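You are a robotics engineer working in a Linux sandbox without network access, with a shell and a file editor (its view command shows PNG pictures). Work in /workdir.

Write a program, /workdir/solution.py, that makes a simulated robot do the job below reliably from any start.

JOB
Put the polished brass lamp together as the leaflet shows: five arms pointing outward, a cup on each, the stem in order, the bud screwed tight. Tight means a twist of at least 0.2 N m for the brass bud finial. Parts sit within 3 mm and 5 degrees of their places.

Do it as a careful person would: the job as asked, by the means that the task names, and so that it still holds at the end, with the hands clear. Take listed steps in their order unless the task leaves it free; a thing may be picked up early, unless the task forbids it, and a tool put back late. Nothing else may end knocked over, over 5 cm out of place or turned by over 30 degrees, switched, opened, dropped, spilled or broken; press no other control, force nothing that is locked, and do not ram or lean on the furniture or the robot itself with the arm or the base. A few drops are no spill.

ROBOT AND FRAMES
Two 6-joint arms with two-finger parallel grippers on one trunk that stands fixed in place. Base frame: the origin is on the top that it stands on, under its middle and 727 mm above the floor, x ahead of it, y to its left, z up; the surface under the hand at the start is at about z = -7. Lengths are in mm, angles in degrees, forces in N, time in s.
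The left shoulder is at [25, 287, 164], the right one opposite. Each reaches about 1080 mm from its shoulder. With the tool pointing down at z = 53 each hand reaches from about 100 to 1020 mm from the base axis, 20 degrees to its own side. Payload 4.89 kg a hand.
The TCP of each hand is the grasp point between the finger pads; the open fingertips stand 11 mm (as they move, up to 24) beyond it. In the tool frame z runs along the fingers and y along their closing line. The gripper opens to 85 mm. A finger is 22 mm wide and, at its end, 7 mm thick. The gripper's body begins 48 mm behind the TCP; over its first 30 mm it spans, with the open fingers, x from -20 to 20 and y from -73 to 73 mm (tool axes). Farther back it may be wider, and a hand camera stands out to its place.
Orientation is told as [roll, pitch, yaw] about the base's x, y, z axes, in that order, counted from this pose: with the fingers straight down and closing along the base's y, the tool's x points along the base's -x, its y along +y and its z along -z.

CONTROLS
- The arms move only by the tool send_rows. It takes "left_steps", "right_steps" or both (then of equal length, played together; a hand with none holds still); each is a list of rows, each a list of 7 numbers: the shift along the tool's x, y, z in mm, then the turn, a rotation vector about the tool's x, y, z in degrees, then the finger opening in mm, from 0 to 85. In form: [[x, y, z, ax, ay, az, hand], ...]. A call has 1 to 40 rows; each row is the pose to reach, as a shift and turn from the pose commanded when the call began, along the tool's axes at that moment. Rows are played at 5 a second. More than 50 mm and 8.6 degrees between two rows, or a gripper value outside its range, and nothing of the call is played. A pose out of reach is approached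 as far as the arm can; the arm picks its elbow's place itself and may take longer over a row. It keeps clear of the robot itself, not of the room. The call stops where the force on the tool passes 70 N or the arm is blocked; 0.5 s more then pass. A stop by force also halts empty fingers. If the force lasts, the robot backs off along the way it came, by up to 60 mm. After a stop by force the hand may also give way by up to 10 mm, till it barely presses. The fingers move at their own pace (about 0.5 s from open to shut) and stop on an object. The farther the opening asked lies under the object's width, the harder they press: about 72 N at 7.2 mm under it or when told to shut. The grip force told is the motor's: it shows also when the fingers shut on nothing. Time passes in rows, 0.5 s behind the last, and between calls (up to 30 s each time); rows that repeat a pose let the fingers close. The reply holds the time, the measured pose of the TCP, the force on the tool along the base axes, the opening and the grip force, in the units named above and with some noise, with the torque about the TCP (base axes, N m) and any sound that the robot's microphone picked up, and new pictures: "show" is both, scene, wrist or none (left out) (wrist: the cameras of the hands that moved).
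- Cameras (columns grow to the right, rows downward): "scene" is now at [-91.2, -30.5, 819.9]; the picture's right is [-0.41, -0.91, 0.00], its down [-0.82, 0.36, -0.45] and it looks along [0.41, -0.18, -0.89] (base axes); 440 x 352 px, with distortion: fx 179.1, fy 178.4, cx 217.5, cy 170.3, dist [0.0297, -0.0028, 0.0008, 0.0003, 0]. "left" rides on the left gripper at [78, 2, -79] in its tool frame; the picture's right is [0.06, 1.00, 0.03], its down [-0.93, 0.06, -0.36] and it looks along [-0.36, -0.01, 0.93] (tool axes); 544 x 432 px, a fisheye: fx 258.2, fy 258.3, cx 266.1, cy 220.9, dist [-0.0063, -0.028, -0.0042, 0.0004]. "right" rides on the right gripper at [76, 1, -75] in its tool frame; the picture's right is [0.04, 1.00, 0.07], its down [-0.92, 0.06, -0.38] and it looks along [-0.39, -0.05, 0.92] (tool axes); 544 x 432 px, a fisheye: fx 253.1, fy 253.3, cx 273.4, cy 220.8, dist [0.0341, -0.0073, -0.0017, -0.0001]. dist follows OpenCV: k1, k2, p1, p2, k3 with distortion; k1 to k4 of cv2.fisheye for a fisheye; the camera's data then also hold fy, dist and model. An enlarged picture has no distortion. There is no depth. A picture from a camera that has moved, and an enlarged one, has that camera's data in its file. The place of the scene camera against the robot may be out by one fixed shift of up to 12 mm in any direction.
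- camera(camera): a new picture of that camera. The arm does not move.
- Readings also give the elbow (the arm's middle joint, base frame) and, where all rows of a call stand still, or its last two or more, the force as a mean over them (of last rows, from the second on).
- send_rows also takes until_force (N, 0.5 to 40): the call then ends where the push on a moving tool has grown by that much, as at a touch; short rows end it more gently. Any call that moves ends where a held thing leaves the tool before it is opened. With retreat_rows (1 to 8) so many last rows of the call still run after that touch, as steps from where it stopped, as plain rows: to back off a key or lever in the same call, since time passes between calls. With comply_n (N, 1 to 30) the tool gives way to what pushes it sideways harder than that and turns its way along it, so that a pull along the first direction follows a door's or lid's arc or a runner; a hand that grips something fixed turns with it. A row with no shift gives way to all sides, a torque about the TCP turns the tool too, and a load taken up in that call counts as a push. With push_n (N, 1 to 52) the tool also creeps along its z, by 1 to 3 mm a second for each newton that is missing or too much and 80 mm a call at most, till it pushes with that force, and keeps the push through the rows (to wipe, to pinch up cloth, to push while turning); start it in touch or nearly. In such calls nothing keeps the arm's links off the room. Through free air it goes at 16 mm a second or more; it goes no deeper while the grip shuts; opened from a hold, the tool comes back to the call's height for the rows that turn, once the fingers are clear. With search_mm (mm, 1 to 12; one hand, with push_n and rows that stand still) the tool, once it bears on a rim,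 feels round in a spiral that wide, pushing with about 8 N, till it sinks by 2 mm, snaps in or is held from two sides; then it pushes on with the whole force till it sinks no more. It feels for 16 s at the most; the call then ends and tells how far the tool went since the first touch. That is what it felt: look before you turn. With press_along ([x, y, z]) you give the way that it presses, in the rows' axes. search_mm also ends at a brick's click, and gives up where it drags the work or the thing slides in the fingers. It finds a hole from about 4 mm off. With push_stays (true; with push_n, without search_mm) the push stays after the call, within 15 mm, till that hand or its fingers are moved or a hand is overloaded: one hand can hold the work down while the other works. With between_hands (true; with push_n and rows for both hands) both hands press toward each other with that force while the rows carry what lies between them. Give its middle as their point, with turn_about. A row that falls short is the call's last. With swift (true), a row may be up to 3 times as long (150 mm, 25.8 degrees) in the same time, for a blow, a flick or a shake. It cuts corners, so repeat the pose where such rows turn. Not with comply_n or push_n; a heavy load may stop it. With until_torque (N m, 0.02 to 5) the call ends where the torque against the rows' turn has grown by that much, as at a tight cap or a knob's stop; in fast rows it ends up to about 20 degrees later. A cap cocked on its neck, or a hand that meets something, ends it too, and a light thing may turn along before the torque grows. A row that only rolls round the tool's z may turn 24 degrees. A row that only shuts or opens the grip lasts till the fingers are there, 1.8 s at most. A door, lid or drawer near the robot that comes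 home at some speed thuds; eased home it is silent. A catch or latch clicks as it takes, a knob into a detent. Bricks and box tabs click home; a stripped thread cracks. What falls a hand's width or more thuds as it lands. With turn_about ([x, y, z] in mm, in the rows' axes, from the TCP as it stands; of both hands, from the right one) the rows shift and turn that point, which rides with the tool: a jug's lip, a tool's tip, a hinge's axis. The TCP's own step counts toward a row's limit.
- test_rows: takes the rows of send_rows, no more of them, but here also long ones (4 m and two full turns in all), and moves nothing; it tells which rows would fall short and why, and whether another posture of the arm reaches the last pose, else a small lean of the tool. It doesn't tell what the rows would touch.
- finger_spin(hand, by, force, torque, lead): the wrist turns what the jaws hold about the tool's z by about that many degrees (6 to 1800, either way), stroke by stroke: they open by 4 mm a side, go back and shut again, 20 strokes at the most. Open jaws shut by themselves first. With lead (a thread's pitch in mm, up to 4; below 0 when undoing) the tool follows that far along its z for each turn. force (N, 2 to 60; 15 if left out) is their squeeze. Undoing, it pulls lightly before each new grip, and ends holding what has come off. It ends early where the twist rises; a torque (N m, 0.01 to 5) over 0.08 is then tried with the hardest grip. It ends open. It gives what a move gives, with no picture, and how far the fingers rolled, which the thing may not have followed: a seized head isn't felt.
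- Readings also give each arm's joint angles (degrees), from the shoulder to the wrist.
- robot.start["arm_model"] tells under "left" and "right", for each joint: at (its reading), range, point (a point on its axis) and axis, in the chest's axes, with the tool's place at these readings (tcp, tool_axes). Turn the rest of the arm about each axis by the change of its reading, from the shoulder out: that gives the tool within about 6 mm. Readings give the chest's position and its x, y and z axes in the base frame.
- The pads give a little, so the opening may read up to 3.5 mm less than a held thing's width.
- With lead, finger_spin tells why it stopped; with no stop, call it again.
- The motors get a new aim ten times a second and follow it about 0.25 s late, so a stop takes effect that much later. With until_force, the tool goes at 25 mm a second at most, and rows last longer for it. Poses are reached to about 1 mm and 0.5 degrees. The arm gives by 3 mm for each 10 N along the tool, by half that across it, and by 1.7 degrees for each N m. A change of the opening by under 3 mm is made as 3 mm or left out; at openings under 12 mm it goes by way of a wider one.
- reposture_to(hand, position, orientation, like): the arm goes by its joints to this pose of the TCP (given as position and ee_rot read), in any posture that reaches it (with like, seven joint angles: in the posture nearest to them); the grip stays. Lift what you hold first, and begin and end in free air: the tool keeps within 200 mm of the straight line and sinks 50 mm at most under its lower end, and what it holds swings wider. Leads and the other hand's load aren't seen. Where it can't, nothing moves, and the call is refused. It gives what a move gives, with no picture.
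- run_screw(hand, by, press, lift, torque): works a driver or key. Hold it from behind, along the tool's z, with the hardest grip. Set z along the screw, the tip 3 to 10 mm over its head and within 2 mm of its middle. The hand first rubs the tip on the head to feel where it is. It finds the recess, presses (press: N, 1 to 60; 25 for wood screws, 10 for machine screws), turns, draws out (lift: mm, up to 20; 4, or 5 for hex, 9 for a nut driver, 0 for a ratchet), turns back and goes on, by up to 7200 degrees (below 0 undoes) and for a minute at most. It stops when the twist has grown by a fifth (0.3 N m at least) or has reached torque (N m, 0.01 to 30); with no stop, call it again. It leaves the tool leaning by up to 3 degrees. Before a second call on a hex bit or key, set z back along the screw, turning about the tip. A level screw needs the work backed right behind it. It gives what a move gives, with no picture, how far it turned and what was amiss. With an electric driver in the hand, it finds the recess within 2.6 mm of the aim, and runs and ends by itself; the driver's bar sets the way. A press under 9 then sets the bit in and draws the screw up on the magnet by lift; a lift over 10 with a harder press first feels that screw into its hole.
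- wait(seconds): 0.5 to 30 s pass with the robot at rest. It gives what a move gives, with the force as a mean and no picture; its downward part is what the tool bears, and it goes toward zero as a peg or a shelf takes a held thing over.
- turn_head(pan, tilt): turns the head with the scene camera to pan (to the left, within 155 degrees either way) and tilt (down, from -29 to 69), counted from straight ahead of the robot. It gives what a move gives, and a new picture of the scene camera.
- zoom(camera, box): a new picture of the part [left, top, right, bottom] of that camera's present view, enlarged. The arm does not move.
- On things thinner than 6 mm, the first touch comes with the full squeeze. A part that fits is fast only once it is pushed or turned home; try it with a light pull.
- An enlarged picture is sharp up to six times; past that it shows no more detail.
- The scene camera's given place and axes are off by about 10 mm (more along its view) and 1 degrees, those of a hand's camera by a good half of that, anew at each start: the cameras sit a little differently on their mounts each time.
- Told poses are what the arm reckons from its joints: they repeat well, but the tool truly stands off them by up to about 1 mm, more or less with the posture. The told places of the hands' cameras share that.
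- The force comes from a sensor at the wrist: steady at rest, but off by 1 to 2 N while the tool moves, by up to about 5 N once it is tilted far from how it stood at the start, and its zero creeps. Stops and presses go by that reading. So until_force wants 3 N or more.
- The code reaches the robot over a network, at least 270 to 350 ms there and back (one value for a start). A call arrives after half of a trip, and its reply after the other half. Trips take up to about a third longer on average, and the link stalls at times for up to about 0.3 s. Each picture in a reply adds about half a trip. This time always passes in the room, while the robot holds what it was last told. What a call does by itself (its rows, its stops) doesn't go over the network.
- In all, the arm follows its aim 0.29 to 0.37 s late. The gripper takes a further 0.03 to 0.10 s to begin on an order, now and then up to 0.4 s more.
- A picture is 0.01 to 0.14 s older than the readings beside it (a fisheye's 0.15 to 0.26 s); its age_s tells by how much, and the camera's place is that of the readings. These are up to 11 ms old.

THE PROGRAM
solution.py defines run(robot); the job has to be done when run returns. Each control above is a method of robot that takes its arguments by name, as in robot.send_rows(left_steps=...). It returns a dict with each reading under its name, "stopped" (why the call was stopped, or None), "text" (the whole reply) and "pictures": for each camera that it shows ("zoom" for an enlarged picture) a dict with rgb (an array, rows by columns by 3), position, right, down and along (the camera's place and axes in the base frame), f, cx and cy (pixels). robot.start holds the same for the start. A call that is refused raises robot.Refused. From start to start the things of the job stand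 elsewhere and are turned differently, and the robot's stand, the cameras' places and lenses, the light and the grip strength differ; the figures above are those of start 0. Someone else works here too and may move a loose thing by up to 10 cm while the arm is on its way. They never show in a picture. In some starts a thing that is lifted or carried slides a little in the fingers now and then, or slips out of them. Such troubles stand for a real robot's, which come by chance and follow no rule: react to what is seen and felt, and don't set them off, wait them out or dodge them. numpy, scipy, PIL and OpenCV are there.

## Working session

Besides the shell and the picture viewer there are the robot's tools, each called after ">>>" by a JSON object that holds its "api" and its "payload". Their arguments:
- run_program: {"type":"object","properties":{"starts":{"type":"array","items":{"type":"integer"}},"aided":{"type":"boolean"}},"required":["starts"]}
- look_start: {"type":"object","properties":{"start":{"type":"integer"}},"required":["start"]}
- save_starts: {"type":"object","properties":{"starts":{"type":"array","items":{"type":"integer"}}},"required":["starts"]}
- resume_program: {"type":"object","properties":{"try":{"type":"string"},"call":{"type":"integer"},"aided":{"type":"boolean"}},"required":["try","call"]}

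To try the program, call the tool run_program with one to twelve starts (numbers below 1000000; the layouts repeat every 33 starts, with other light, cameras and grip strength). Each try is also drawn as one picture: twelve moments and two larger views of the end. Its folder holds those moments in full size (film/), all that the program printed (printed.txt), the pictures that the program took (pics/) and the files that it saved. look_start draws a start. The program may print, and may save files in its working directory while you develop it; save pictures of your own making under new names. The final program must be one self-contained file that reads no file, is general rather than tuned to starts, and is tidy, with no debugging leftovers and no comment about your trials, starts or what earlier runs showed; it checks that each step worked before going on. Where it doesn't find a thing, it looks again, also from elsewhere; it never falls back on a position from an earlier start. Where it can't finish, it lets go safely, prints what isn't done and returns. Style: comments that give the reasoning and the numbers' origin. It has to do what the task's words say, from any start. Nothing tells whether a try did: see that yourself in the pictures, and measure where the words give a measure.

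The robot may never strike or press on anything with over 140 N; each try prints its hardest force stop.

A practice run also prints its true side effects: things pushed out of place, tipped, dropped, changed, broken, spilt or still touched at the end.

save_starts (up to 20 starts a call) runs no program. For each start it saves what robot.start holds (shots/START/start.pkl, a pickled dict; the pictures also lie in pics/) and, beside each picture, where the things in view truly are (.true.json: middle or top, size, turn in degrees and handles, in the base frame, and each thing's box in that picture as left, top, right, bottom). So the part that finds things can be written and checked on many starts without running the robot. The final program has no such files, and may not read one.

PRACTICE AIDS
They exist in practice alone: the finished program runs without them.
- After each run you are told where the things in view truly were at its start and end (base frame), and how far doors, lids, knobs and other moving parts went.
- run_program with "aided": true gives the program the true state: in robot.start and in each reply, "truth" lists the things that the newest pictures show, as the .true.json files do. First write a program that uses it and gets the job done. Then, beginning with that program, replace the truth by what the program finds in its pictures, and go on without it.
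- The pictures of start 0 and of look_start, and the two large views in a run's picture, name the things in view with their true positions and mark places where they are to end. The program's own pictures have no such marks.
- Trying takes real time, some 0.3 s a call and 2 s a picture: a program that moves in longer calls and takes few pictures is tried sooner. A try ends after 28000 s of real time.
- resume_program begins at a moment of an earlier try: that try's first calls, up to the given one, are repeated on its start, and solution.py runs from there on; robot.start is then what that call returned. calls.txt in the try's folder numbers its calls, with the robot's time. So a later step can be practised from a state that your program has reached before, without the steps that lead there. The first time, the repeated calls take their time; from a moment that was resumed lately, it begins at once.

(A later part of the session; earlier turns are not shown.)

```bash
cd /workdir && ls && wc -l src/* && cat build.sh && cat dev/aid.py dev/e9.py && cat src/00_head.py src/10_shapes.py
```

```text
__pycache__
build.sh
dev
lst.py
lst2.py
mont.py
pics
runs
shots
solution.py
src
start0
   90 src/00_head.py
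  224 src/10_shapes.py
  204 src/20_vision.py
   99 src/30_body.py
  416 src/40_rig.py
  293 src/50_find.py
  304 src/60_work.py
  218 src/70_lamp.py
 1848 total
cd /workdir; cat src/*.py > dev/lamp.py; cat dev/lamp.py $@ > solution.py

# ---- development only
import pickle,time,traceback
np.set_printoptions(precision=2,suppress=True,linewidth=170)
import builtins
OUT=[]
def print(*a,**k):
    if not OUT: OUT.append(open('notes.txt','w'))
    builtins.print(*a,**k,file=OUT[0],flush=True)
LOG=[];RIG=[None]
KIND={'branch lamp foot':FOOT,'brass lamp arm':BRANCH,'small oil cup':CUP,'brass bell piece':BELL,'brass ball piece':BALL,'brass column':COLUMN,'large oil bowl':BOWL,'brass collar':COLLAR,'brass bud finial':BUD}
def from_truth(rig,truth):
    if isinstance(truth,dict): truth=truth['things']
    C=np.array([a['centre'] for a in truth if 'arm' in a['name']]);d=C[-1]-C[0]
    z0=[t for t in truth if 'foot' in t['name']][0]['foot_top_z'][0]
    rig.set_bench(pose([*C.mean(0)[:2],z0],rot(heading(d)*UP)))
    for t in truth:
        s=KIND.get(t['name'])
        if s is None: continue
        R=rot((t['yaw']-18*(s is FOOT))*UP)
        if s is BRANCH: R=rig.bench[:3,:3]@rot(90*UP)@rot(t['tilt']*EY)
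        rig.things.append(Thing(s,pose(t['centre'],R)@pose(-s.centre),0 if t['tilt']<6 else 15))
def brief(v):
    if isinstance(v,tuple): return ' '.join(map(brief,v))
    if isinstance(v,np.ndarray) and v.shape==(4,4): return '[%.1f %.1f %.1f t%.1f h%.1f]'%(*v[:3,3],angle(v[:3,2],UP),heading(v[:,0]))
    if isinstance(v,np.ndarray): return '['+' '.join('%.2f'%x for x in v.ravel())+']'
    if isinstance(v,(float,np.floating)): return '%.3g'%v
    return str(v)
def note(tag,view=None,**k):
    rig=RIG[0];e=dict(tag=tag,**k)
    if view is not None:
        e.update(pic={**view.picture,'rgb':cv2.imencode('.png',view.rgb)[1]},mount=inv(view.told)@view.T,bench=rig.bench,
          things=[(t.shape.name,t.T) for t in rig.things],reading={a:b for a,b in rig.reading.items() if a not in('pictures','text','arm_model')},truth=TRUTH[0],
          held={h.side:h.held and (h.held.shape.name,h.held.T) for h in rig.hands})
    LOG.append(e);print(len(LOG)-1,'%.0fs'%rig.reading['time'],tag,' '.join(f'{a}={brief(b)}' for a,b in k.items()))
TRUTH=[None];_call=Rig.call;_init=Rig.__init__
def call(self,control,**a):
    r=_call(self,control,**a)
    if r.get('pictures'): TRUTH[0]=r.get('truth')
    if r.get('stopped') and 'as much as was asked' not in r['stopped']: print('   STOP',control,r['stopped'][:150])
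    for l in r.get('text','').split('\n'):
        if 'sound' in l or 'heard' in l: print('   ',l)
    return r
def init(self,robot): RIG[0]=self;_init(self,robot)
Rig.call=call;Rig.__init__=init
def save(): pickle.dump(LOG,open('log.pkl','wb'))
def say(h,tag=''):
    r=h.rig.reading
    print(tag,'t',r['time'],h.T[:3,3],h.read('ee_rot'),'F',h.read('ft_force'),'M',h.read('wrist_torque'),'gap',h.read('finger_gap'),h.read('finger_force'),'|',r['stopped'],[l for l in r['text'].split('\n') if not l.startswith(('left_','right_','chest','head','time','stopped'))])
def run(robot):
    rig=Rig(robot);t0=time.time()
    try:
        foot=get_bearings(rig);find_branches(rig);survey(rig)
        for t in rig.things: note('final',None,name=t.shape.name,T=t.T,c=t.centre)
        Lamp(rig,foot).build();print('DONE')
    except Exception: print(traceback.format_exc())
    print('real',time.time()-t0,'cpu',time.process_time())
    save()
"""Puts the brass branch lamp together as its leaflet shows."""
import collections
import contextlib
import itertools
from functools import cached_property, lru_cache

import cv2
import numpy as np
from scipy import ndimage
from scipy.spatial.distance import cdist
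from scipy.spatial.transform import Rotation

# ----------------------------------------------------------------------------
# Geometry. Poses are 4 x 4 matrices in the base frame; mm and degrees.
# ----------------------------------------------------------------------------

EX, EY, UP = np.eye(3)
HANDS = ("left", "right")
DOWN = np.diag([-1.0, 1.0, -1.0])  # the tool's axes at roll = pitch = yaw = 0


def norm(v):
    return np.sqrt(np.einsum("...i,...i", v, v))


def unit(v):
    v = np.asarray(v, float)
    return v / np.maximum(norm(v), 1e-9)[..., None]


def rot(vector):
    return Rotation.from_rotvec(np.array(vector, float), degrees=True).as_matrix()


def rotvec(matrix):
    return Rotation.from_matrix(matrix).as_rotvec(degrees=True)


def pose(position=(0, 0, 0), axes=np.eye(3)):
    """One pose, or a stack of them if either argument is a stack."""
    position = np.asarray(position, float)
    T = np.zeros(np.broadcast_shapes(position.shape[:-1], axes.shape[:-2]) + (4, 4))
    T[..., :3, :3], T[..., :3, 3], T[..., 3, 3] = axes, position, 1
    return T


def apply(T, points):
    return np.asarray(points, float) @ T[:3, :3].T + T[:3, 3]


def into(T, points):
    """The points as seen from the frame T."""
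    return (np.asarray(points, float) - T[:3, 3]) @ T[:3, :3]


def axes_along(z, x=None):
    """Axes with the given z, and with x as near to the given one as can be."""
    z = unit(z)
    if x is None:
        x = EX if abs(z[0]) < 0.9 else EY
    y = unit(np.cross(z, x))
    return np.stack([np.cross(y, z), y, z], -1)


def angle(a, b):
    return np.degrees(np.arccos(np.clip(np.sum(unit(a) * unit(b), -1), -1, 1)))


def heading(v):
    return np.degrees(np.arctan2(v[..., 1], v[..., 0]))


def grid(xs, ys, z=0.0):
    x, y = np.meshgrid(xs, ys, indexing="ij")
    return np.stack([x, y, np.full(x.shape, float(z))], -1)


def box_distance(points, low, high):
    """Signed distance from an axis-aligned box."""
    d = np.maximum(np.asarray(low) - points, points - np.asarray(high))
    return norm(np.maximum(d, 0)) + np.minimum(d.max(-1), 0)


def segment_distance(points, a, b):
    a, b = np.asarray(a, float), np.asarray(b, float)
    t = np.clip((points - a) @ (b - a) / ((b - a) @ (b - a)), 0, 1)
    return norm(points - a - t[..., None] * (b - a))


inv = np.linalg.inv

# ----------------------------------------------------------------------------
# The lamp's parts. Each shape tells its signed distance (for clearance and for
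# what hides what) and the edges that a camera at `eye` would see of it.
# ----------------------------------------------------------------------------


def along_line(a, b, spacing):
    """Evenly spaced edge samples from a to b, as rows of point and tangent."""
    n = max(1, round(norm(b - a) / spacing))
    t = (np.arange(n)[:, None] + 0.5) / n
    return np.hstack([a + t * (b - a), np.tile(unit(b - a), (n, 1))])


class Turned:
    """A solid of revolution about z, from its section as (radius, height)."""

    CELL = 0.2     # mm; resolution of the distance table
    CREASE = 42    # polished brass shows no line where the section bends less

    def __init__(self, section, spacing=2.0, at=(0, 0, 0)):
        self.section, self.spacing, self.at = np.array(section, float), spacing, np.array(at, float)
        step = unit(np.roll(self.section, -1, 0) - self.section)
        self.normals = np.c_[step[:, 1], -step[:, 0]]
        self.sharp = angle(step, np.roll(step, 1, 0)) > self.CREASE
        counts = [max(16, round(2 * np.pi * r / spacing)) if r else 0 for r, _ in self.section]
        self.corner = np.repeat(np.arange(len(counts)), counts)
        turn = np.concatenate([np.linspace(0, 2 * np.pi, n, endpoint=False) for n in counts])
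        (r, z), c, s = self.section[self.corner].T, np.cos(turn), np.sin(turn)
        self.outward = np.c_[c, s]
        self.rings = np.c_[r * c, r * s, z, -s, c, 0 * z]
        self.low = np.array([0, self.section[:, 1].min() - 20])
        self.high = self.section.max(0) + 20
        lines = np.vstack([along_line(*np.insert(pair, 1, 0, 1), 8)[:, :3] for pair in zip(self.section, self.section[1:])])
        self.skin = np.vstack([self.rings[::4, :3], lines]) + self.at

    @cached_property
    def table(self):
        solid = np.zeros(np.ceil((self.high - self.low) / self.CELL).astype(int)[::-1] + 1, np.uint8)
        cv2.fillPoly(solid, [np.round((self.section - self.low) / self.CELL).astype(np.int32)], 1)
        depth = np.maximum(ndimage.distance_transform_edt(solid) - 1, 0)
        return (ndimage.distance_transform_edt(1 - solid) - depth) * self.CELL

    def distance(self, points):
        p = points - self.at
        r, z = np.hypot(p[..., 0], p[..., 1]), p[..., 2]
        rc, zc = np.minimum(r, self.high[0]), np.clip(z, self.low[1], self.high[1])
        near = self.table[((zc - self.low[1]) / self.CELL + 0.5).astype(int), (rc / self.CELL + 0.5).astype(int)]
        # Beyond the table, which ends 20 mm from the solid, this is a close lower bound.
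        beyond = np.hypot(r - rc, z - zc)
        return np.where(beyond > 0, np.sqrt(near ** 2 + beyond * (beyond + 40)), near)

    def edges(self, eye):
        eye = eye - self.at
        (r, z), (nr, nz) = self.section.T, self.normals.T
        offset = nz * (eye[2] - z) - nr * r   # a face is seen where offset + nr * reach > 0
        reach = self.outward @ eye[:2]
        after, before = (offset[i] + nr[i] * reach > 0 for i in (self.corner, self.corner - 1))
        rows = [self.rings[(after != before) | (after & self.sharp[self.corner])]]
        rho = np.hypot(eye[0], eye[1])
        for i in np.flatnonzero(np.abs(offset[:-1]) < np.abs(nr[:-1]) * rho):
            for side in (1, -1):   # the two lines where a cone turns away from the eye
                turn = np.arctan2(eye[1], eye[0]) + side * np.arccos(-offset[i] / (nr[i] * rho))
                ends = [np.array([r[k] * np.cos(turn), r[k] * np.sin(turn), z[k]]) for k in (i, i + 1)]
                rows.append(along_line(*ends, self.spacing))
        return np.vstack(rows) + np.r_[self.at, 0, 0, 0]


class Block:
    def __init__(self, low, high):
        self.low, self.high = np.array(low, float), np.array(high, float)
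        self.skin = np.array(list(itertools.product(*zip(self.low, self.high))))

    @cached_property
    def lines(self):
        return np.vstack([along_line(a, b, 2.0) for a, b in itertools.combinations(self.skin, 2)
                          if np.count_nonzero(a - b) == 1])

    def distance(self, points):
        return box_distance(points, self.low, self.high)

    def edges(self, eye):
        return self.lines


class Tube:
    def __init__(self, a, b, radius):
        self.a, self.b, self.radius = np.array(a, float), np.array(b, float), radius
        self.line = along_line(self.a, self.b, 2.5)
        self.skin = np.vstack([end + radius * side * np.eye(3) for end in (self.a, self.b) for side in (1, -1)])

    def distance(self, points):
        return segment_distance(points, self.a, self.b) - self.radius

    def edges(self, eye):
        side = np.r_[self.radius * unit(np.cross(self.b - self.a, eye - self.a)), 0, 0, 0]
        return np.vstack([self.line + side, self.line - side])


class Outline:
    """A closed line on a face, such as the mouth of a socket."""

    def __init__(self, corners, spacing):
        self.lines = np.vstack([along_line(a, b, spacing) for a, b in zip(corners, np.roll(corners, -1, 0))])

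    def edges(self, eye):
        return self.lines


class Shape:
    """A part: its solids, the lines on them, and a ball (centre, radius) round it."""

    def __init__(self, name, solids, outlines=()):
        self.name, self.solids, self.outlines = name, solids, list(outlines)
        self.skin = np.vstack([s.skin for s in solids])
        self.centre = (self.skin.min(0) + self.skin.max(0)) / 2
        if len(solids) == 1 and isinstance(solids[0], Turned):
            self.centre[:2] = 0
        self.height, self.radius = self.skin[:, 2].max(), norm(self.skin - self.centre).max()
        self.march = 0.7 + min(1.8 * self.radius, 110) * np.linspace(0, 1, 32) ** 1.7

    def distance(self, points):
        return np.min([s.distance(points) for s in self.solids], 0)

    @lru_cache(256)
    def edges(self, eye):
        """Points and tangents of the edges that the part itself doesn't hide."""
        eye = np.array(eye)
        rows = np.vstack([s.edges(eye) for s in self.solids + self.outlines])
        rays = rows[:, None, :3] + self.march[:, None] * unit(eye - rows[:, :3])[:, None]
        rows = rows[self.distance(rays).min(1) > -0.3]
        # Rings seen edge on fall on one line, which must count only once.
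        seen_at = unit(rows[:, :3] - eye) * norm(self.centre - eye)
        rows = rows[np.sort(np.unique((seen_at / 1.3).round(), axis=0, return_index=True)[1])]
        return rows[:, :3], rows[:, 3:]


def turned_part(name, section):
    return Shape(name, [Turned(section)])


# Sections measured on enlarged side views. Each part's origin is the middle of
# the face that it stands on in the finished lamp.
BORE = 4.6
BELL = turned_part("bell", [(BORE, 0), (20, 0), (20, 9), (15.5, 13), (10.8, 22.5), (13, 26), (BORE, 26)])
BALL = turned_part("ball", [(BORE, 0), (11, 0), (16, 4), (19, 10), (19, 18), (16, 24), (11, 28), (BORE, 28)])
COLUMN = turned_part("column", [(BORE, 0), (15, 0), (15, 8), (10, 11), (10, 22), (13, 26), (10, 30), (10, 41),
                                (15, 44), (15, 52), (BORE, 52)])
BOWL = turned_part("bowl", [(BORE, 0), (17, 0), (17, 3), (32, 6.3), (44, 16), (47, 18), (44, 18), (32, 9),
                            (11, 5.5), (10, 8), (10, 34), (BORE, 34)])
COLLAR = turned_part("collar", [(BORE, 0), (11, 0), (16, 3), (16, 13), (11, 16), (BORE, 16)])
BUD = turned_part("bud", [(0, 16), (4.2, 16), (4.2, 0), (14, 0), (14, 12.3), (7.8, 16), (8.2, 20.5), (14, 28),
                          (15, 35), (11.3, 45), (5.5, 55.5), (0, 64.3)])
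CUP = turned_part("cup", [(0, 10), (4, 10), (4, 0), (10.8, 0), (10.5, 3), (7.6, 5), (7.6, 10), (16.5, 13),
                          (19.4, 16), (20, 26), (18, 26), (16, 18), (0, 18)])

# The foot: a hub with five square sockets, and the rod with its threaded tip.
HUB_TOP, ROD_TOP, SOCKET_RING, SOCKET = 98.0, 266.6, 30.0, 8.5
MOUTHS = [Outline(apply(pose(axes=rot(72 * k * UP)) @ pose((SOCKET_RING, 0, HUB_TOP)),
                        SOCKET / 2 * np.array([(1, 1, 0), (-1, 1, 0), (-1, -1, 0), (1, -1, 0)])), 1.5)
          for k in range(5)]
FOOT = Shape("foot", [Turned(
    [(0, 0), (68, 0), (68, 5.8), (60, 9), (58, 14), (44, 20), (30, 30), (18, 42), (15, 52), (21, 58), (15, 66),
     (22, 76), (43, 76), (43, HUB_TOP), (3.9, HUB_TOP), (3.9, ROD_TOP - 0.9), (3, ROD_TOP), (0, ROD_TOP)], 3.0)], MOUTHS)
PLAIN_FOOT = Shape("foot", FOOT.solids)
SOCKETS = Shape("sockets", [Tube(HUB_TOP * UP, ROD_TOP * UP, 3.9)], MOUTHS)   # all that shows how the foot is turned

# One of the lamp's five arms, called a branch here to tell it from the robot's:
# a square peg under a block, a bent tube, and a plate with a pin for the cup.
# Its origin is the root of the peg, and x points outward.
PEG, PIN, PIN_LENGTH = 17.0, np.array([74.4, 0, 19.6]), 8.9
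BENDS = [(12.7, 0, 11.4), (24.1, 0, 8.4), (34.5, 0, -6.7), (48.2, 0, -14.5), (63.7, 0, -10.8), (74.4, 0, 2.3),
         (74.4, 0, 15.6)]
BRANCH = Shape("arm", [
    Block((-4, -4, -PEG), (4, 4, 0)), Block((-4.5, -5.5, 0), (12.9, 5.5, 20.7)),
    Turned([(0, -4.2), (8, -4.2), (8.55, -3.95), (8.8, -3.4), (8.8, -0.8), (8.55, -0.25), (8, 0), (4.2, 0),
            (3.6, 0.25), (3.4, 0.8), (3.4, 7.2), (2.2, PIN_LENGTH), (0, PIN_LENGTH)], 1.5, PIN),
    *(Tube(a, b, 3.85) for a, b in zip(BENDS, BENDS[1:]))])


class Balls:
    """A solid made of balls, given as rows of centre and radius."""

    def __init__(self, rows):
        self.rows = rows
        self.skin = np.vstack([rows[:, :3] + rows[:, 3:], rows[:, :3] - rows[:, 3:]])

    def distance(self, points):
        gaps = cdist(points.reshape(-1, 3), self.rows[:, :3]) - self.rows[:, 3]
        return gaps.min(1).reshape(points.shape[:-1])


class Thing:
    """A shape at a pose. `margin` is how far out that pose may be."""

    def __init__(self, shape, T=np.eye(4), margin=0.0):
        self.shape, self.T, self.margin = shape, T, margin

    @property
    def centre(self):
        return apply(self.T, self.shape.centre)

    @property
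    def axis(self):
        return self.T[:3, 2]

    def distance(self, points):
        return self.shape.distance(into(self.T, points)) - self.margin

    def hides(self, eye, points):
        """Which of the points it keeps from the eye: each ray walks on by its distance from it."""
        ray, length = unit(points - eye), norm(points - eye)
        middle = ray @ (self.centre - eye)
        half = np.sqrt(np.maximum((self.shape.radius + self.margin) ** 2 - norm(self.centre - eye) ** 2
                                  + middle ** 2, 0))
        gone, end = np.maximum(middle - half, 0), np.minimum(middle + half, length - 1.5)
        hidden, walking = np.zeros(len(points), bool), np.flatnonzero(gone < end)
        for _ in range(24):
            if len(walking):
                free = self.distance(eye + gone[walking, None] * ray[walking])
                hidden[walking] = free < 0.1
                gone[walking] += np.maximum(free, 1)
                walking = walking[~hidden[walking] & (gone[walking] < end[walking])]
        return hidden
```

```bash
cd /workdir && cat src/20_vision.py src/30_body.py
```

```text
# ----------------------------------------------------------------------------
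# Seeing. Polished brass mirrors the mat and the room, so its colour says
# little; parts are known by their edges, and placed by fitting their shapes.
# ----------------------------------------------------------------------------


def sample(image, uv):
    """Bilinear look-up of an image at an (n, m, 2) array of pixels."""
    return cv2.remap(image, uv.astype(np.float32), None, cv2.INTER_LINEAR)


class View:
    """A picture with its camera. `mount` corrects the camera's told place."""

    BINS = 12   # edge directions that the coarse search tells apart

    def __init__(self, picture, mount=np.eye(4), blockers=()):
        self.picture, self.rgb = picture, picture["rgb"]
        self.told = pose(picture["position"], axes_along(picture["along"], picture["right"]))
        self.T = self.told @ mount
        self.size = np.array(self.rgb.shape[1::-1])
        self.focal = np.array([picture["f"], picture.get("fy", picture["f"])])
        self.middle = np.array([picture["cx"], picture["cy"]])
        self.blockers = list(blockers)   # the things that may stand before what is looked for

    @property
    def eye(self):
        return self.T[:3, 3]

    def pixels(self, p):
        """Pixels of points in the camera's own frame, after OpenCV's lens models."""
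        model = self.picture.get("model")
        if model == "fisheye":
            r = np.hypot(p[..., 0], p[..., 1]) + 1e-9
            t = np.arctan2(r, p[..., 2])
            bent = t * np.polyval([*self.picture["dist"][::-1], 1], t * t)
            xy = p[..., :2] * np.where(t < 1.0, bent / r, 99)[..., None]   # black beyond 1 rad
        else:
            xy = p[..., :2] / np.maximum(p[..., 2:], 1e-3)
            if model:
                k1, k2 = self.picture["dist"][:2]   # the other terms are under a pixel
                r2 = np.minimum(np.sum(xy * xy, -1, keepdims=True), 4)
                xy = xy * (1 + k1 * r2 + k2 * r2 * r2)
        return xy * self.focal + self.middle

    def project(self, points):
        return self.pixels(into(self.T, points))

    def within(self, uv, border=3):
        return np.all((uv > border) & (uv < self.size - 1 - border), -1)

    def sees(self, points, border=3):
        seen = self.within(self.project(points), border)
        for thing in self.blockers:
            seen[seen] = ~thing.hides(self.eye, points[seen])
        return seen

    def scale(self, point):
        """Pixels to the millimetre at a point."""
        p = into(self.T, point)
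        return self.focal[0] / max(norm(p) if self.picture.get("model") == "fisheye" else p[2], 1)

    @cached_property
    def channels(self):
        """Log brightness and two log colour ratios: a shadow changes only the first."""
        r, g, b = np.log(cv2.GaussianBlur(self.rgb.astype(np.float32), (0, 0), 0.8) + 16).transpose(2, 0, 1)
        return np.dstack([(r + g + b) / 3, 1.5 * (r - g), 1.5 * (g - b)])

    @cached_property
    def slopes(self):
        """The channels' slopes along columns and rows."""
        return [cv2.Sobel(self.channels, cv2.CV_32F, *d, scale=1 / 8) for d in ((1, 0), (0, 1))]

    @cached_property
    def gradient(self):
        """The slopes in units of the picture's grain."""
        gx, gy = self.slopes
        grain = max(np.median(np.sqrt((gx * gx + gy * gy).sum(-1))[::4, ::4]), 0.003)
        return gx / grain, gy / grain

    def shrunk(self, point, scale):
        """This view with no more than so many pixels to the millimetre at a point."""
        size = np.round(self.size * min(scale / self.scale(point), 1)).astype(int)
        (f, fy), (cx, cy) = self.focal * size / self.size, (self.middle + 0.5) * size / self.size - 0.5
        rgb = cv2.resize(self.rgb, tuple(size), interpolation=cv2.INTER_AREA)
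        return View({**self.picture, "rgb": rgb, "f": f, "fy": fy, "cx": cx, "cy": cy}, inv(self.told) @ self.T)

    @cached_property
    def evidence(self):
        """For each direction of the normal, a map of how near (within 3 pixels) a clear edge runs."""
        gx, gy = self.slopes
        xx, xy, yy = (gx * gx).sum(-1), (gx * gy).sum(-1), (gy * gy).sum(-1)
        turn, strength = 0.5 * np.arctan2(2 * xy, xx - yy), np.sqrt(np.hypot(2 * xy, xx - yy))
        here, across = np.dstack(np.meshgrid(*map(np.arange, self.size))), np.dstack([np.cos(turn), np.sin(turn)])
        crest = strength >= np.maximum(sample(strength, here + across), sample(strength, here - across))
        clear = crest * strength ** 2 / (strength ** 2 + 0.025 ** 2)   # wood grain stays under 0.01 a pixel
        maps = []
        for k in range(self.BINS):
            edge = clear * (np.cos(2 * (turn - np.pi * k / self.BINS)) > 0.8)
            spread = [share * cv2.dilate(edge, cv2.getStructuringElement(cv2.MORPH_ELLIPSE, (size, size)))
                      for size, share in ((1, 1), (3, 0.9), (5, 0.55), (7, 0.2))]
            maps.append(np.max(spread, 0))
        return np.array(maps)

    def edges_of(self, shape, T):
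        """The shape's edge points in view (in its own frame), their pixels and image normals."""
        local, tangents = shape.edges(tuple(into(T, self.eye).round()))
        points = apply(T, local)
        uv = self.project(points)
        seen = self.sees(points)
        d = self.project(points + 0.1 * tangents @ T[:3, :3].T) - uv
        seen &= norm(d) > 0.02 * self.scale(T[:3, 3])   # not seen end on
        d = unit(d[seen])
        return local[seen], uv[seen], np.c_[d[:, 1], -d[:, 0]]

    def part_in_view(self, shape, T):
        """How much of the shape's outline is neither hidden nor outside the picture."""
        return self.sees(apply(T, shape.edges(tuple(into(T, self.eye).round()))[0])).mean()

    def nearest_edges(self, uv, normals, reach, length):
        """For each pixel the offset along its normal to a like-directed edge, and its clarity (0 to 1)."""
        steps = np.arange(-int(reach) - 2, int(reach) + 3)
        at = uv[:, None] + steps[:, None] * normals[:, None]
        side = length / 4 * np.c_[normals[:, 1], -normals[:, 0]][:, None]
        gx, gy = (sum(sample(g, at + k * side) for k in range(-2, 3)) / 5 for g in self.gradient)
        nx, ny = normals.T[:, :, None, None]
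        strength = np.maximum(norm(gx * nx + gy * ny) - 1.5 * norm(gx * ny - gy * nx), 0)
        a, b, c = strength[:, :-2], strength[:, 1:-1], strength[:, 2:]
        clarity = b * b / (b * b + 2.5) * ((b >= a) & (b > c))
        best = np.argmax(clarity * b ** 0.3 * np.exp(-(steps[1:-1] / reach) ** 2), 1)
        a, b, c, clarity = (x[np.arange(len(uv)), best] for x in (a, b, c, clarity))
        return steps[best + 1] + np.clip(0.5 * (c - a) / np.maximum(2 * b - a - c, 1e-6), -1, 1), clarity


def nudge(T, step, centre=np.zeros(3)):
    """T shifted by step[:3] and turned by step[3:] about `centre`, all in its own axes."""
    return T @ pose(centre + step[:3], rot(step[3:])) @ pose(-centre)


def edge_equations(view, shape, T, reach):
    """Linear equations that pull a shape's edges onto the picture's, looking `reach` mm either way.

    Gives the slopes for a nudge of the part and for one of the camera, the offsets
    (all in mm at the part), and each edge point's support between 0 and 1.
    """
    local, uv, normals = view.edges_of(shape, T)
    if not len(uv):
        return np.zeros((0, 6)), np.zeros((0, 6)), np.zeros(0), np.zeros(0)
    seen_from = inv(view.T) @ T
    p = apply(seen_from, local)
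    slope = np.stack([np.sum((view.pixels(p + 0.01 * e) - uv) * normals, -1) for e in np.eye(3)], -1) / 0.01
    scale = np.median(norm(slope))
    reach = max(reach * scale, 1.5)
    offset, clarity = view.nearest_edges(uv, normals, reach, np.clip(2 * scale, 4, 10))
    support = clarity * np.maximum(1 - (offset / (1.2 * reach)) ** 2, 0) ** 2
    slope /= scale
    own = slope @ seen_from[:3, :3]
    return (np.c_[own, np.radians(np.cross(local - shape.centre, own))],
            -np.c_[slope, np.radians(np.cross(p, slope))], offset / scale, support)


def solve(slopes, offsets, weights, stiffness, slack=0):
    """Weighted least squares, with springs that hold each unknown to `slack`."""
    return np.linalg.solve(slopes.T @ (slopes * weights[:, None]) + np.diag(stiffness),
                           slopes.T @ (offsets * weights) + stiffness * slack)


def fit(shape, T, views, reaches, doubt, axes=np.eye(3)):
    """Refines a pose. `doubt` is how far it may be out: mm along, degrees about the given axes.

    Gives the pose and the support of each edge point.
    """
    stiffness, gone = 1 / np.maximum(doubt, 1e-4) ** 2, np.zeros(6)
    for reach in reaches:
        slopes, _, offsets, support = map(np.concatenate, zip(*(edge_equations(v, shape, T, reach) for v in views)))
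        to_own = np.kron(np.eye(2), T[:3, :3].T @ axes)
        # Neighbouring edge points err together, so each counts as good to `reach` only.
        step = solve(slopes @ to_own, offsets, support / reach ** 2, stiffness, -gone)
        T, gone = nudge(T, to_own @ step, shape.centre), gone + step
    return T, support


def sweep(view, shape, poses, shifts):
    """Slides a shape's edges over a coarse view. Gives each pose's best (score, shifted pose), the best first."""
    results = []
    for T in poses:
        local, uv, normals = (x[::1 + len(x) // 140] for x in view.edges_of(shape, T))
        if len(uv) < 15:
            continue
        bins = np.round(np.arctan2(normals[:, 1], normals[:, 0]) / np.pi * view.BINS).astype(int) % view.BINS
        rates = view.project(apply(T, local)[:, None] + np.eye(3)) - uv[:, None]   # pixels to the millimetre
        u, v = (np.clip(uv[:, k, None] + 0.5 + rates[..., k] @ shifts.T, 0, view.size[k] - 1).astype(int)
                for k in (0, 1))
        scores = view.evidence[bins[:, None], v, u].sum(0) / (len(uv) + 10)   # few points prove little
        results.append((scores.max(), pose(shifts[scores.argmax()]) @ T))
    return sorted(results, key=lambda result: -result[0])


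def disc(radius, step):
    """Level shifts up to a radius."""
    along = np.arange(-(radius // step), radius // step + 1) * step
    shifts = grid(along, along).reshape(-1, 3)
    return shifts[norm(shifts) <= radius]

# ----------------------------------------------------------------------------
# The robot's body. Lengths are those of robot.start["arm_model"] for the right
# arm; the left one is its mirror image. Girths are taken from pictures.
# ----------------------------------------------------------------------------

SHOULDER = np.array([60.0, -420.0, 164.1])
UPPER_ARM, FOREARM, SIDE_STEP, WRIST, TOOL_LENGTH = 425.0, 392.0, 134.0, 100.0, 242.0
MIRROR = {"right": np.eye(4), "left": np.diag([1.0, -1, 1, 1])}
# The joints' ranges, less a reserve, and short of the stretched elbow and the aligned wrist.
JOINT_LOW, JOINT_HIGH = np.array([[-165, -90, 14, -61, 16, -170], [165, 107, 156, 268, 164, 170]], float)


def balls(a, b, radius):
    """A row of overlapping balls from a to b."""
    count = int(np.ceil(norm(np.subtract(b, a)) / (0.9 * radius))) + 1
    return np.c_[np.linspace(a, b, count), np.full(count, float(radius))]


def both_sides(rows):
    return np.vstack([rows, rows * (1, -1, 1, 1)])


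# Balls round each link in its own frame, with 10 mm to spare on the arm and 2 mm on the hand.
LINKS = [np.vstack([balls((0, 0, -20), (0, 0, 0), 70), balls((0, 50, 0), (0, 158, 0), 72)]),
         np.vstack([balls((0, 138, 70), (0, 138, 370), 62), balls((0, 27, 425), (0, 147, 425), 70)]),
         np.vstack([balls((0, 7, 70), (0, 7, 340), 50), balls((0, -13, 392), (0, 90, 392), 52)]),
         balls((-10, 0, 0), (60, 0, 0), 52),
         np.vstack([balls((0, 0, -262), (0, 0, -160), 50), balls((0, 0, -135), (0, 0, -115), 43),
                    balls((0, -20, -86), (0, 20, -86), 26),                                     # palm
                    *(balls((x, -18, -58), (x, 18, -58), 11) for x in (-11, 0, 11)),
                    balls((48, 0, -112), (60, 0, -106), 17), balls((72, 0, -97), (88, 0, -95), 23),   # camera
                    both_sides(balls((-41, 8, -93), (-41, 8, -108), 17))])]                     # cable box


def fingertip(opening):
    """How far the fingertips stand beyond the TCP: they swing on links 57 mm long."""
    return np.sqrt(57.0 ** 2 - (opening / 2 - 5) ** 2) - 32.5


def finger_balls(opening):
    y, z = opening / 2, fingertip(opening)
    across = [(11, y + dy, z, 0) for dy in (0, 7.5)]                                 # the tip's corners
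    across += [(7.5, y + 3.8, z - dz, 3.8) for dz in np.linspace(3.8, 34, 6)]        # pad
    across += [(3, y + 9.5, z - 11, 5.5), (3, y + 11, z - 21, 6.5), (5, y + 14, z - 33, 8),   # its back
               (6, y + 22, z - 49, 11), (13, y + 7.5, z - 45, 7.5)]                  # knuckles
    across += [(12, y + 7.5 + t * (5.7 - y), z - 45 - t * (z + 32.5), 9) for t in (0.25, 0.5, 0.75)]
    across += [(4, y + 25 + t * (35 - y), z - 51 - t * (z + 29), 13) for t in (0.33, 0.67, 1)]
    return both_sides(np.array([(x, y, z, r) for half, y, z, r in across
                                for x in np.linspace(-half, half, 2 if half < 7 else 3)]))


def link_frames(side, q):
    """The frames of the five LINKS for joint angles q (..., 6); the last is the tool's."""
    def turn(axis, by, at=(0, 0, 0)):
        return pose(at, rot(np.multiply.outer(by.ravel(), axis)).reshape(by.shape + (3, 3)))

    q = np.moveaxis(q, -1, 0)
    frames = [turn(UP, q[0], SHOULDER)]
    for joint in (turn(EY, q[1]), turn(EY, q[2], UPPER_ARM * UP), turn(EY, -q[3], (0, SIDE_STEP, FOREARM)),
                  turn(EX, 90 - q[4], WRIST * EX) @ pose(axes=DOWN) @ turn(UP, q[5], TOOL_LENGTH * UP)):
        frames.append(frames[-1] @ joint)
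    frames = [MIRROR[side] @ frame for frame in frames]
    return frames[:-1] + [frames[-1] @ MIRROR[side]]


def joints_for(side, T):
    """Joint angles for tool poses, with the elbow up as at the start; NaN where out of reach."""
    T = MIRROR[side] @ T @ MIRROR[side]
    along = T[..., :3, 2]
    wrist = T[..., :3, 3] - TOOL_LENGTH * along - SHOULDER
    ahead = np.sqrt(np.maximum(wrist[..., 0] ** 2 + wrist[..., 1] ** 2 - SIDE_STEP ** 2, 0))
    pan = np.arctan2(wrist[..., 1], wrist[..., 0]) - np.arctan2(SIDE_STEP, ahead)
    forward = np.stack([np.cos(pan), np.sin(pan), 0 * pan], -1)
    sideways = np.einsum("...i,...ij", np.cross(UP, forward), T[..., :3, :3])   # in the tool's axes
    pitch = np.arctan2(-np.sum(along * forward, -1), -along[..., 2])
    x, z = ahead - WRIST * np.cos(pitch), wrist[..., 2] + WRIST * np.sin(pitch)
    elbow = np.arccos(np.clip((x * x + z * z - UPPER_ARM ** 2 - FOREARM ** 2) / (2 * UPPER_ARM * FOREARM), -1, 1))
    lift = np.arctan2(x, z) - np.arctan2(FOREARM * np.sin(elbow), UPPER_ARM + FOREARM * np.cos(elbow))
    q = np.degrees(np.stack([(pan + np.pi) % (2 * np.pi) - np.pi, lift, elbow, lift + elbow - pitch,
                             np.arccos(np.clip(sideways[..., 2], -1, 1)),
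                             np.arctan2(sideways[..., 0], sideways[..., 1])], -1))
    # With the wrist nearly over the shoulder, the first joint would whip round.
    reached = np.all((q >= JOINT_LOW) & (q <= JOINT_HIGH), -1) & (ahead > 60)
    return np.where(reached[..., None], q, np.nan)


def carried(frames, rows):
    """Balls that ride on a frame, or on each of a stack of frames."""
    centres = rows[:, :3] @ np.swapaxes(frames[..., :3, :3], -1, -2) + frames[..., None, :3, 3]
    return np.concatenate([centres, np.broadcast_to(rows[:, 3:], centres.shape[:-1] + (1,))], -1)


# What stands fixed in the base frame: the arms' pedestals and the scene camera's mast.
TRUNK = Thing(Shape("trunk", [Tube((0, 0, 0), (0, 0, 45), 50), Block((-115, -35, 70), (78, 35, 110)),
                              Tube((0, 0, 100), (-105, 0, 550), 28), Tube((-105, 0, 550), (-160, 0, 800), 36),
                              Tube((-170, 0, 840), (-110, 0, 830), 85)]), margin=8)
PEDESTAL = Shape("pedestal", [Turned([(0, -15), (78, -15), (78, 25), (64, 40), (64, 150), (0, 150)], 8)])
PEDESTALS = {side: Thing(PEDESTAL, pose(apply(MIRROR[side], SHOULDER * (1, 1, 0))), 3) for side in HANDS}
```

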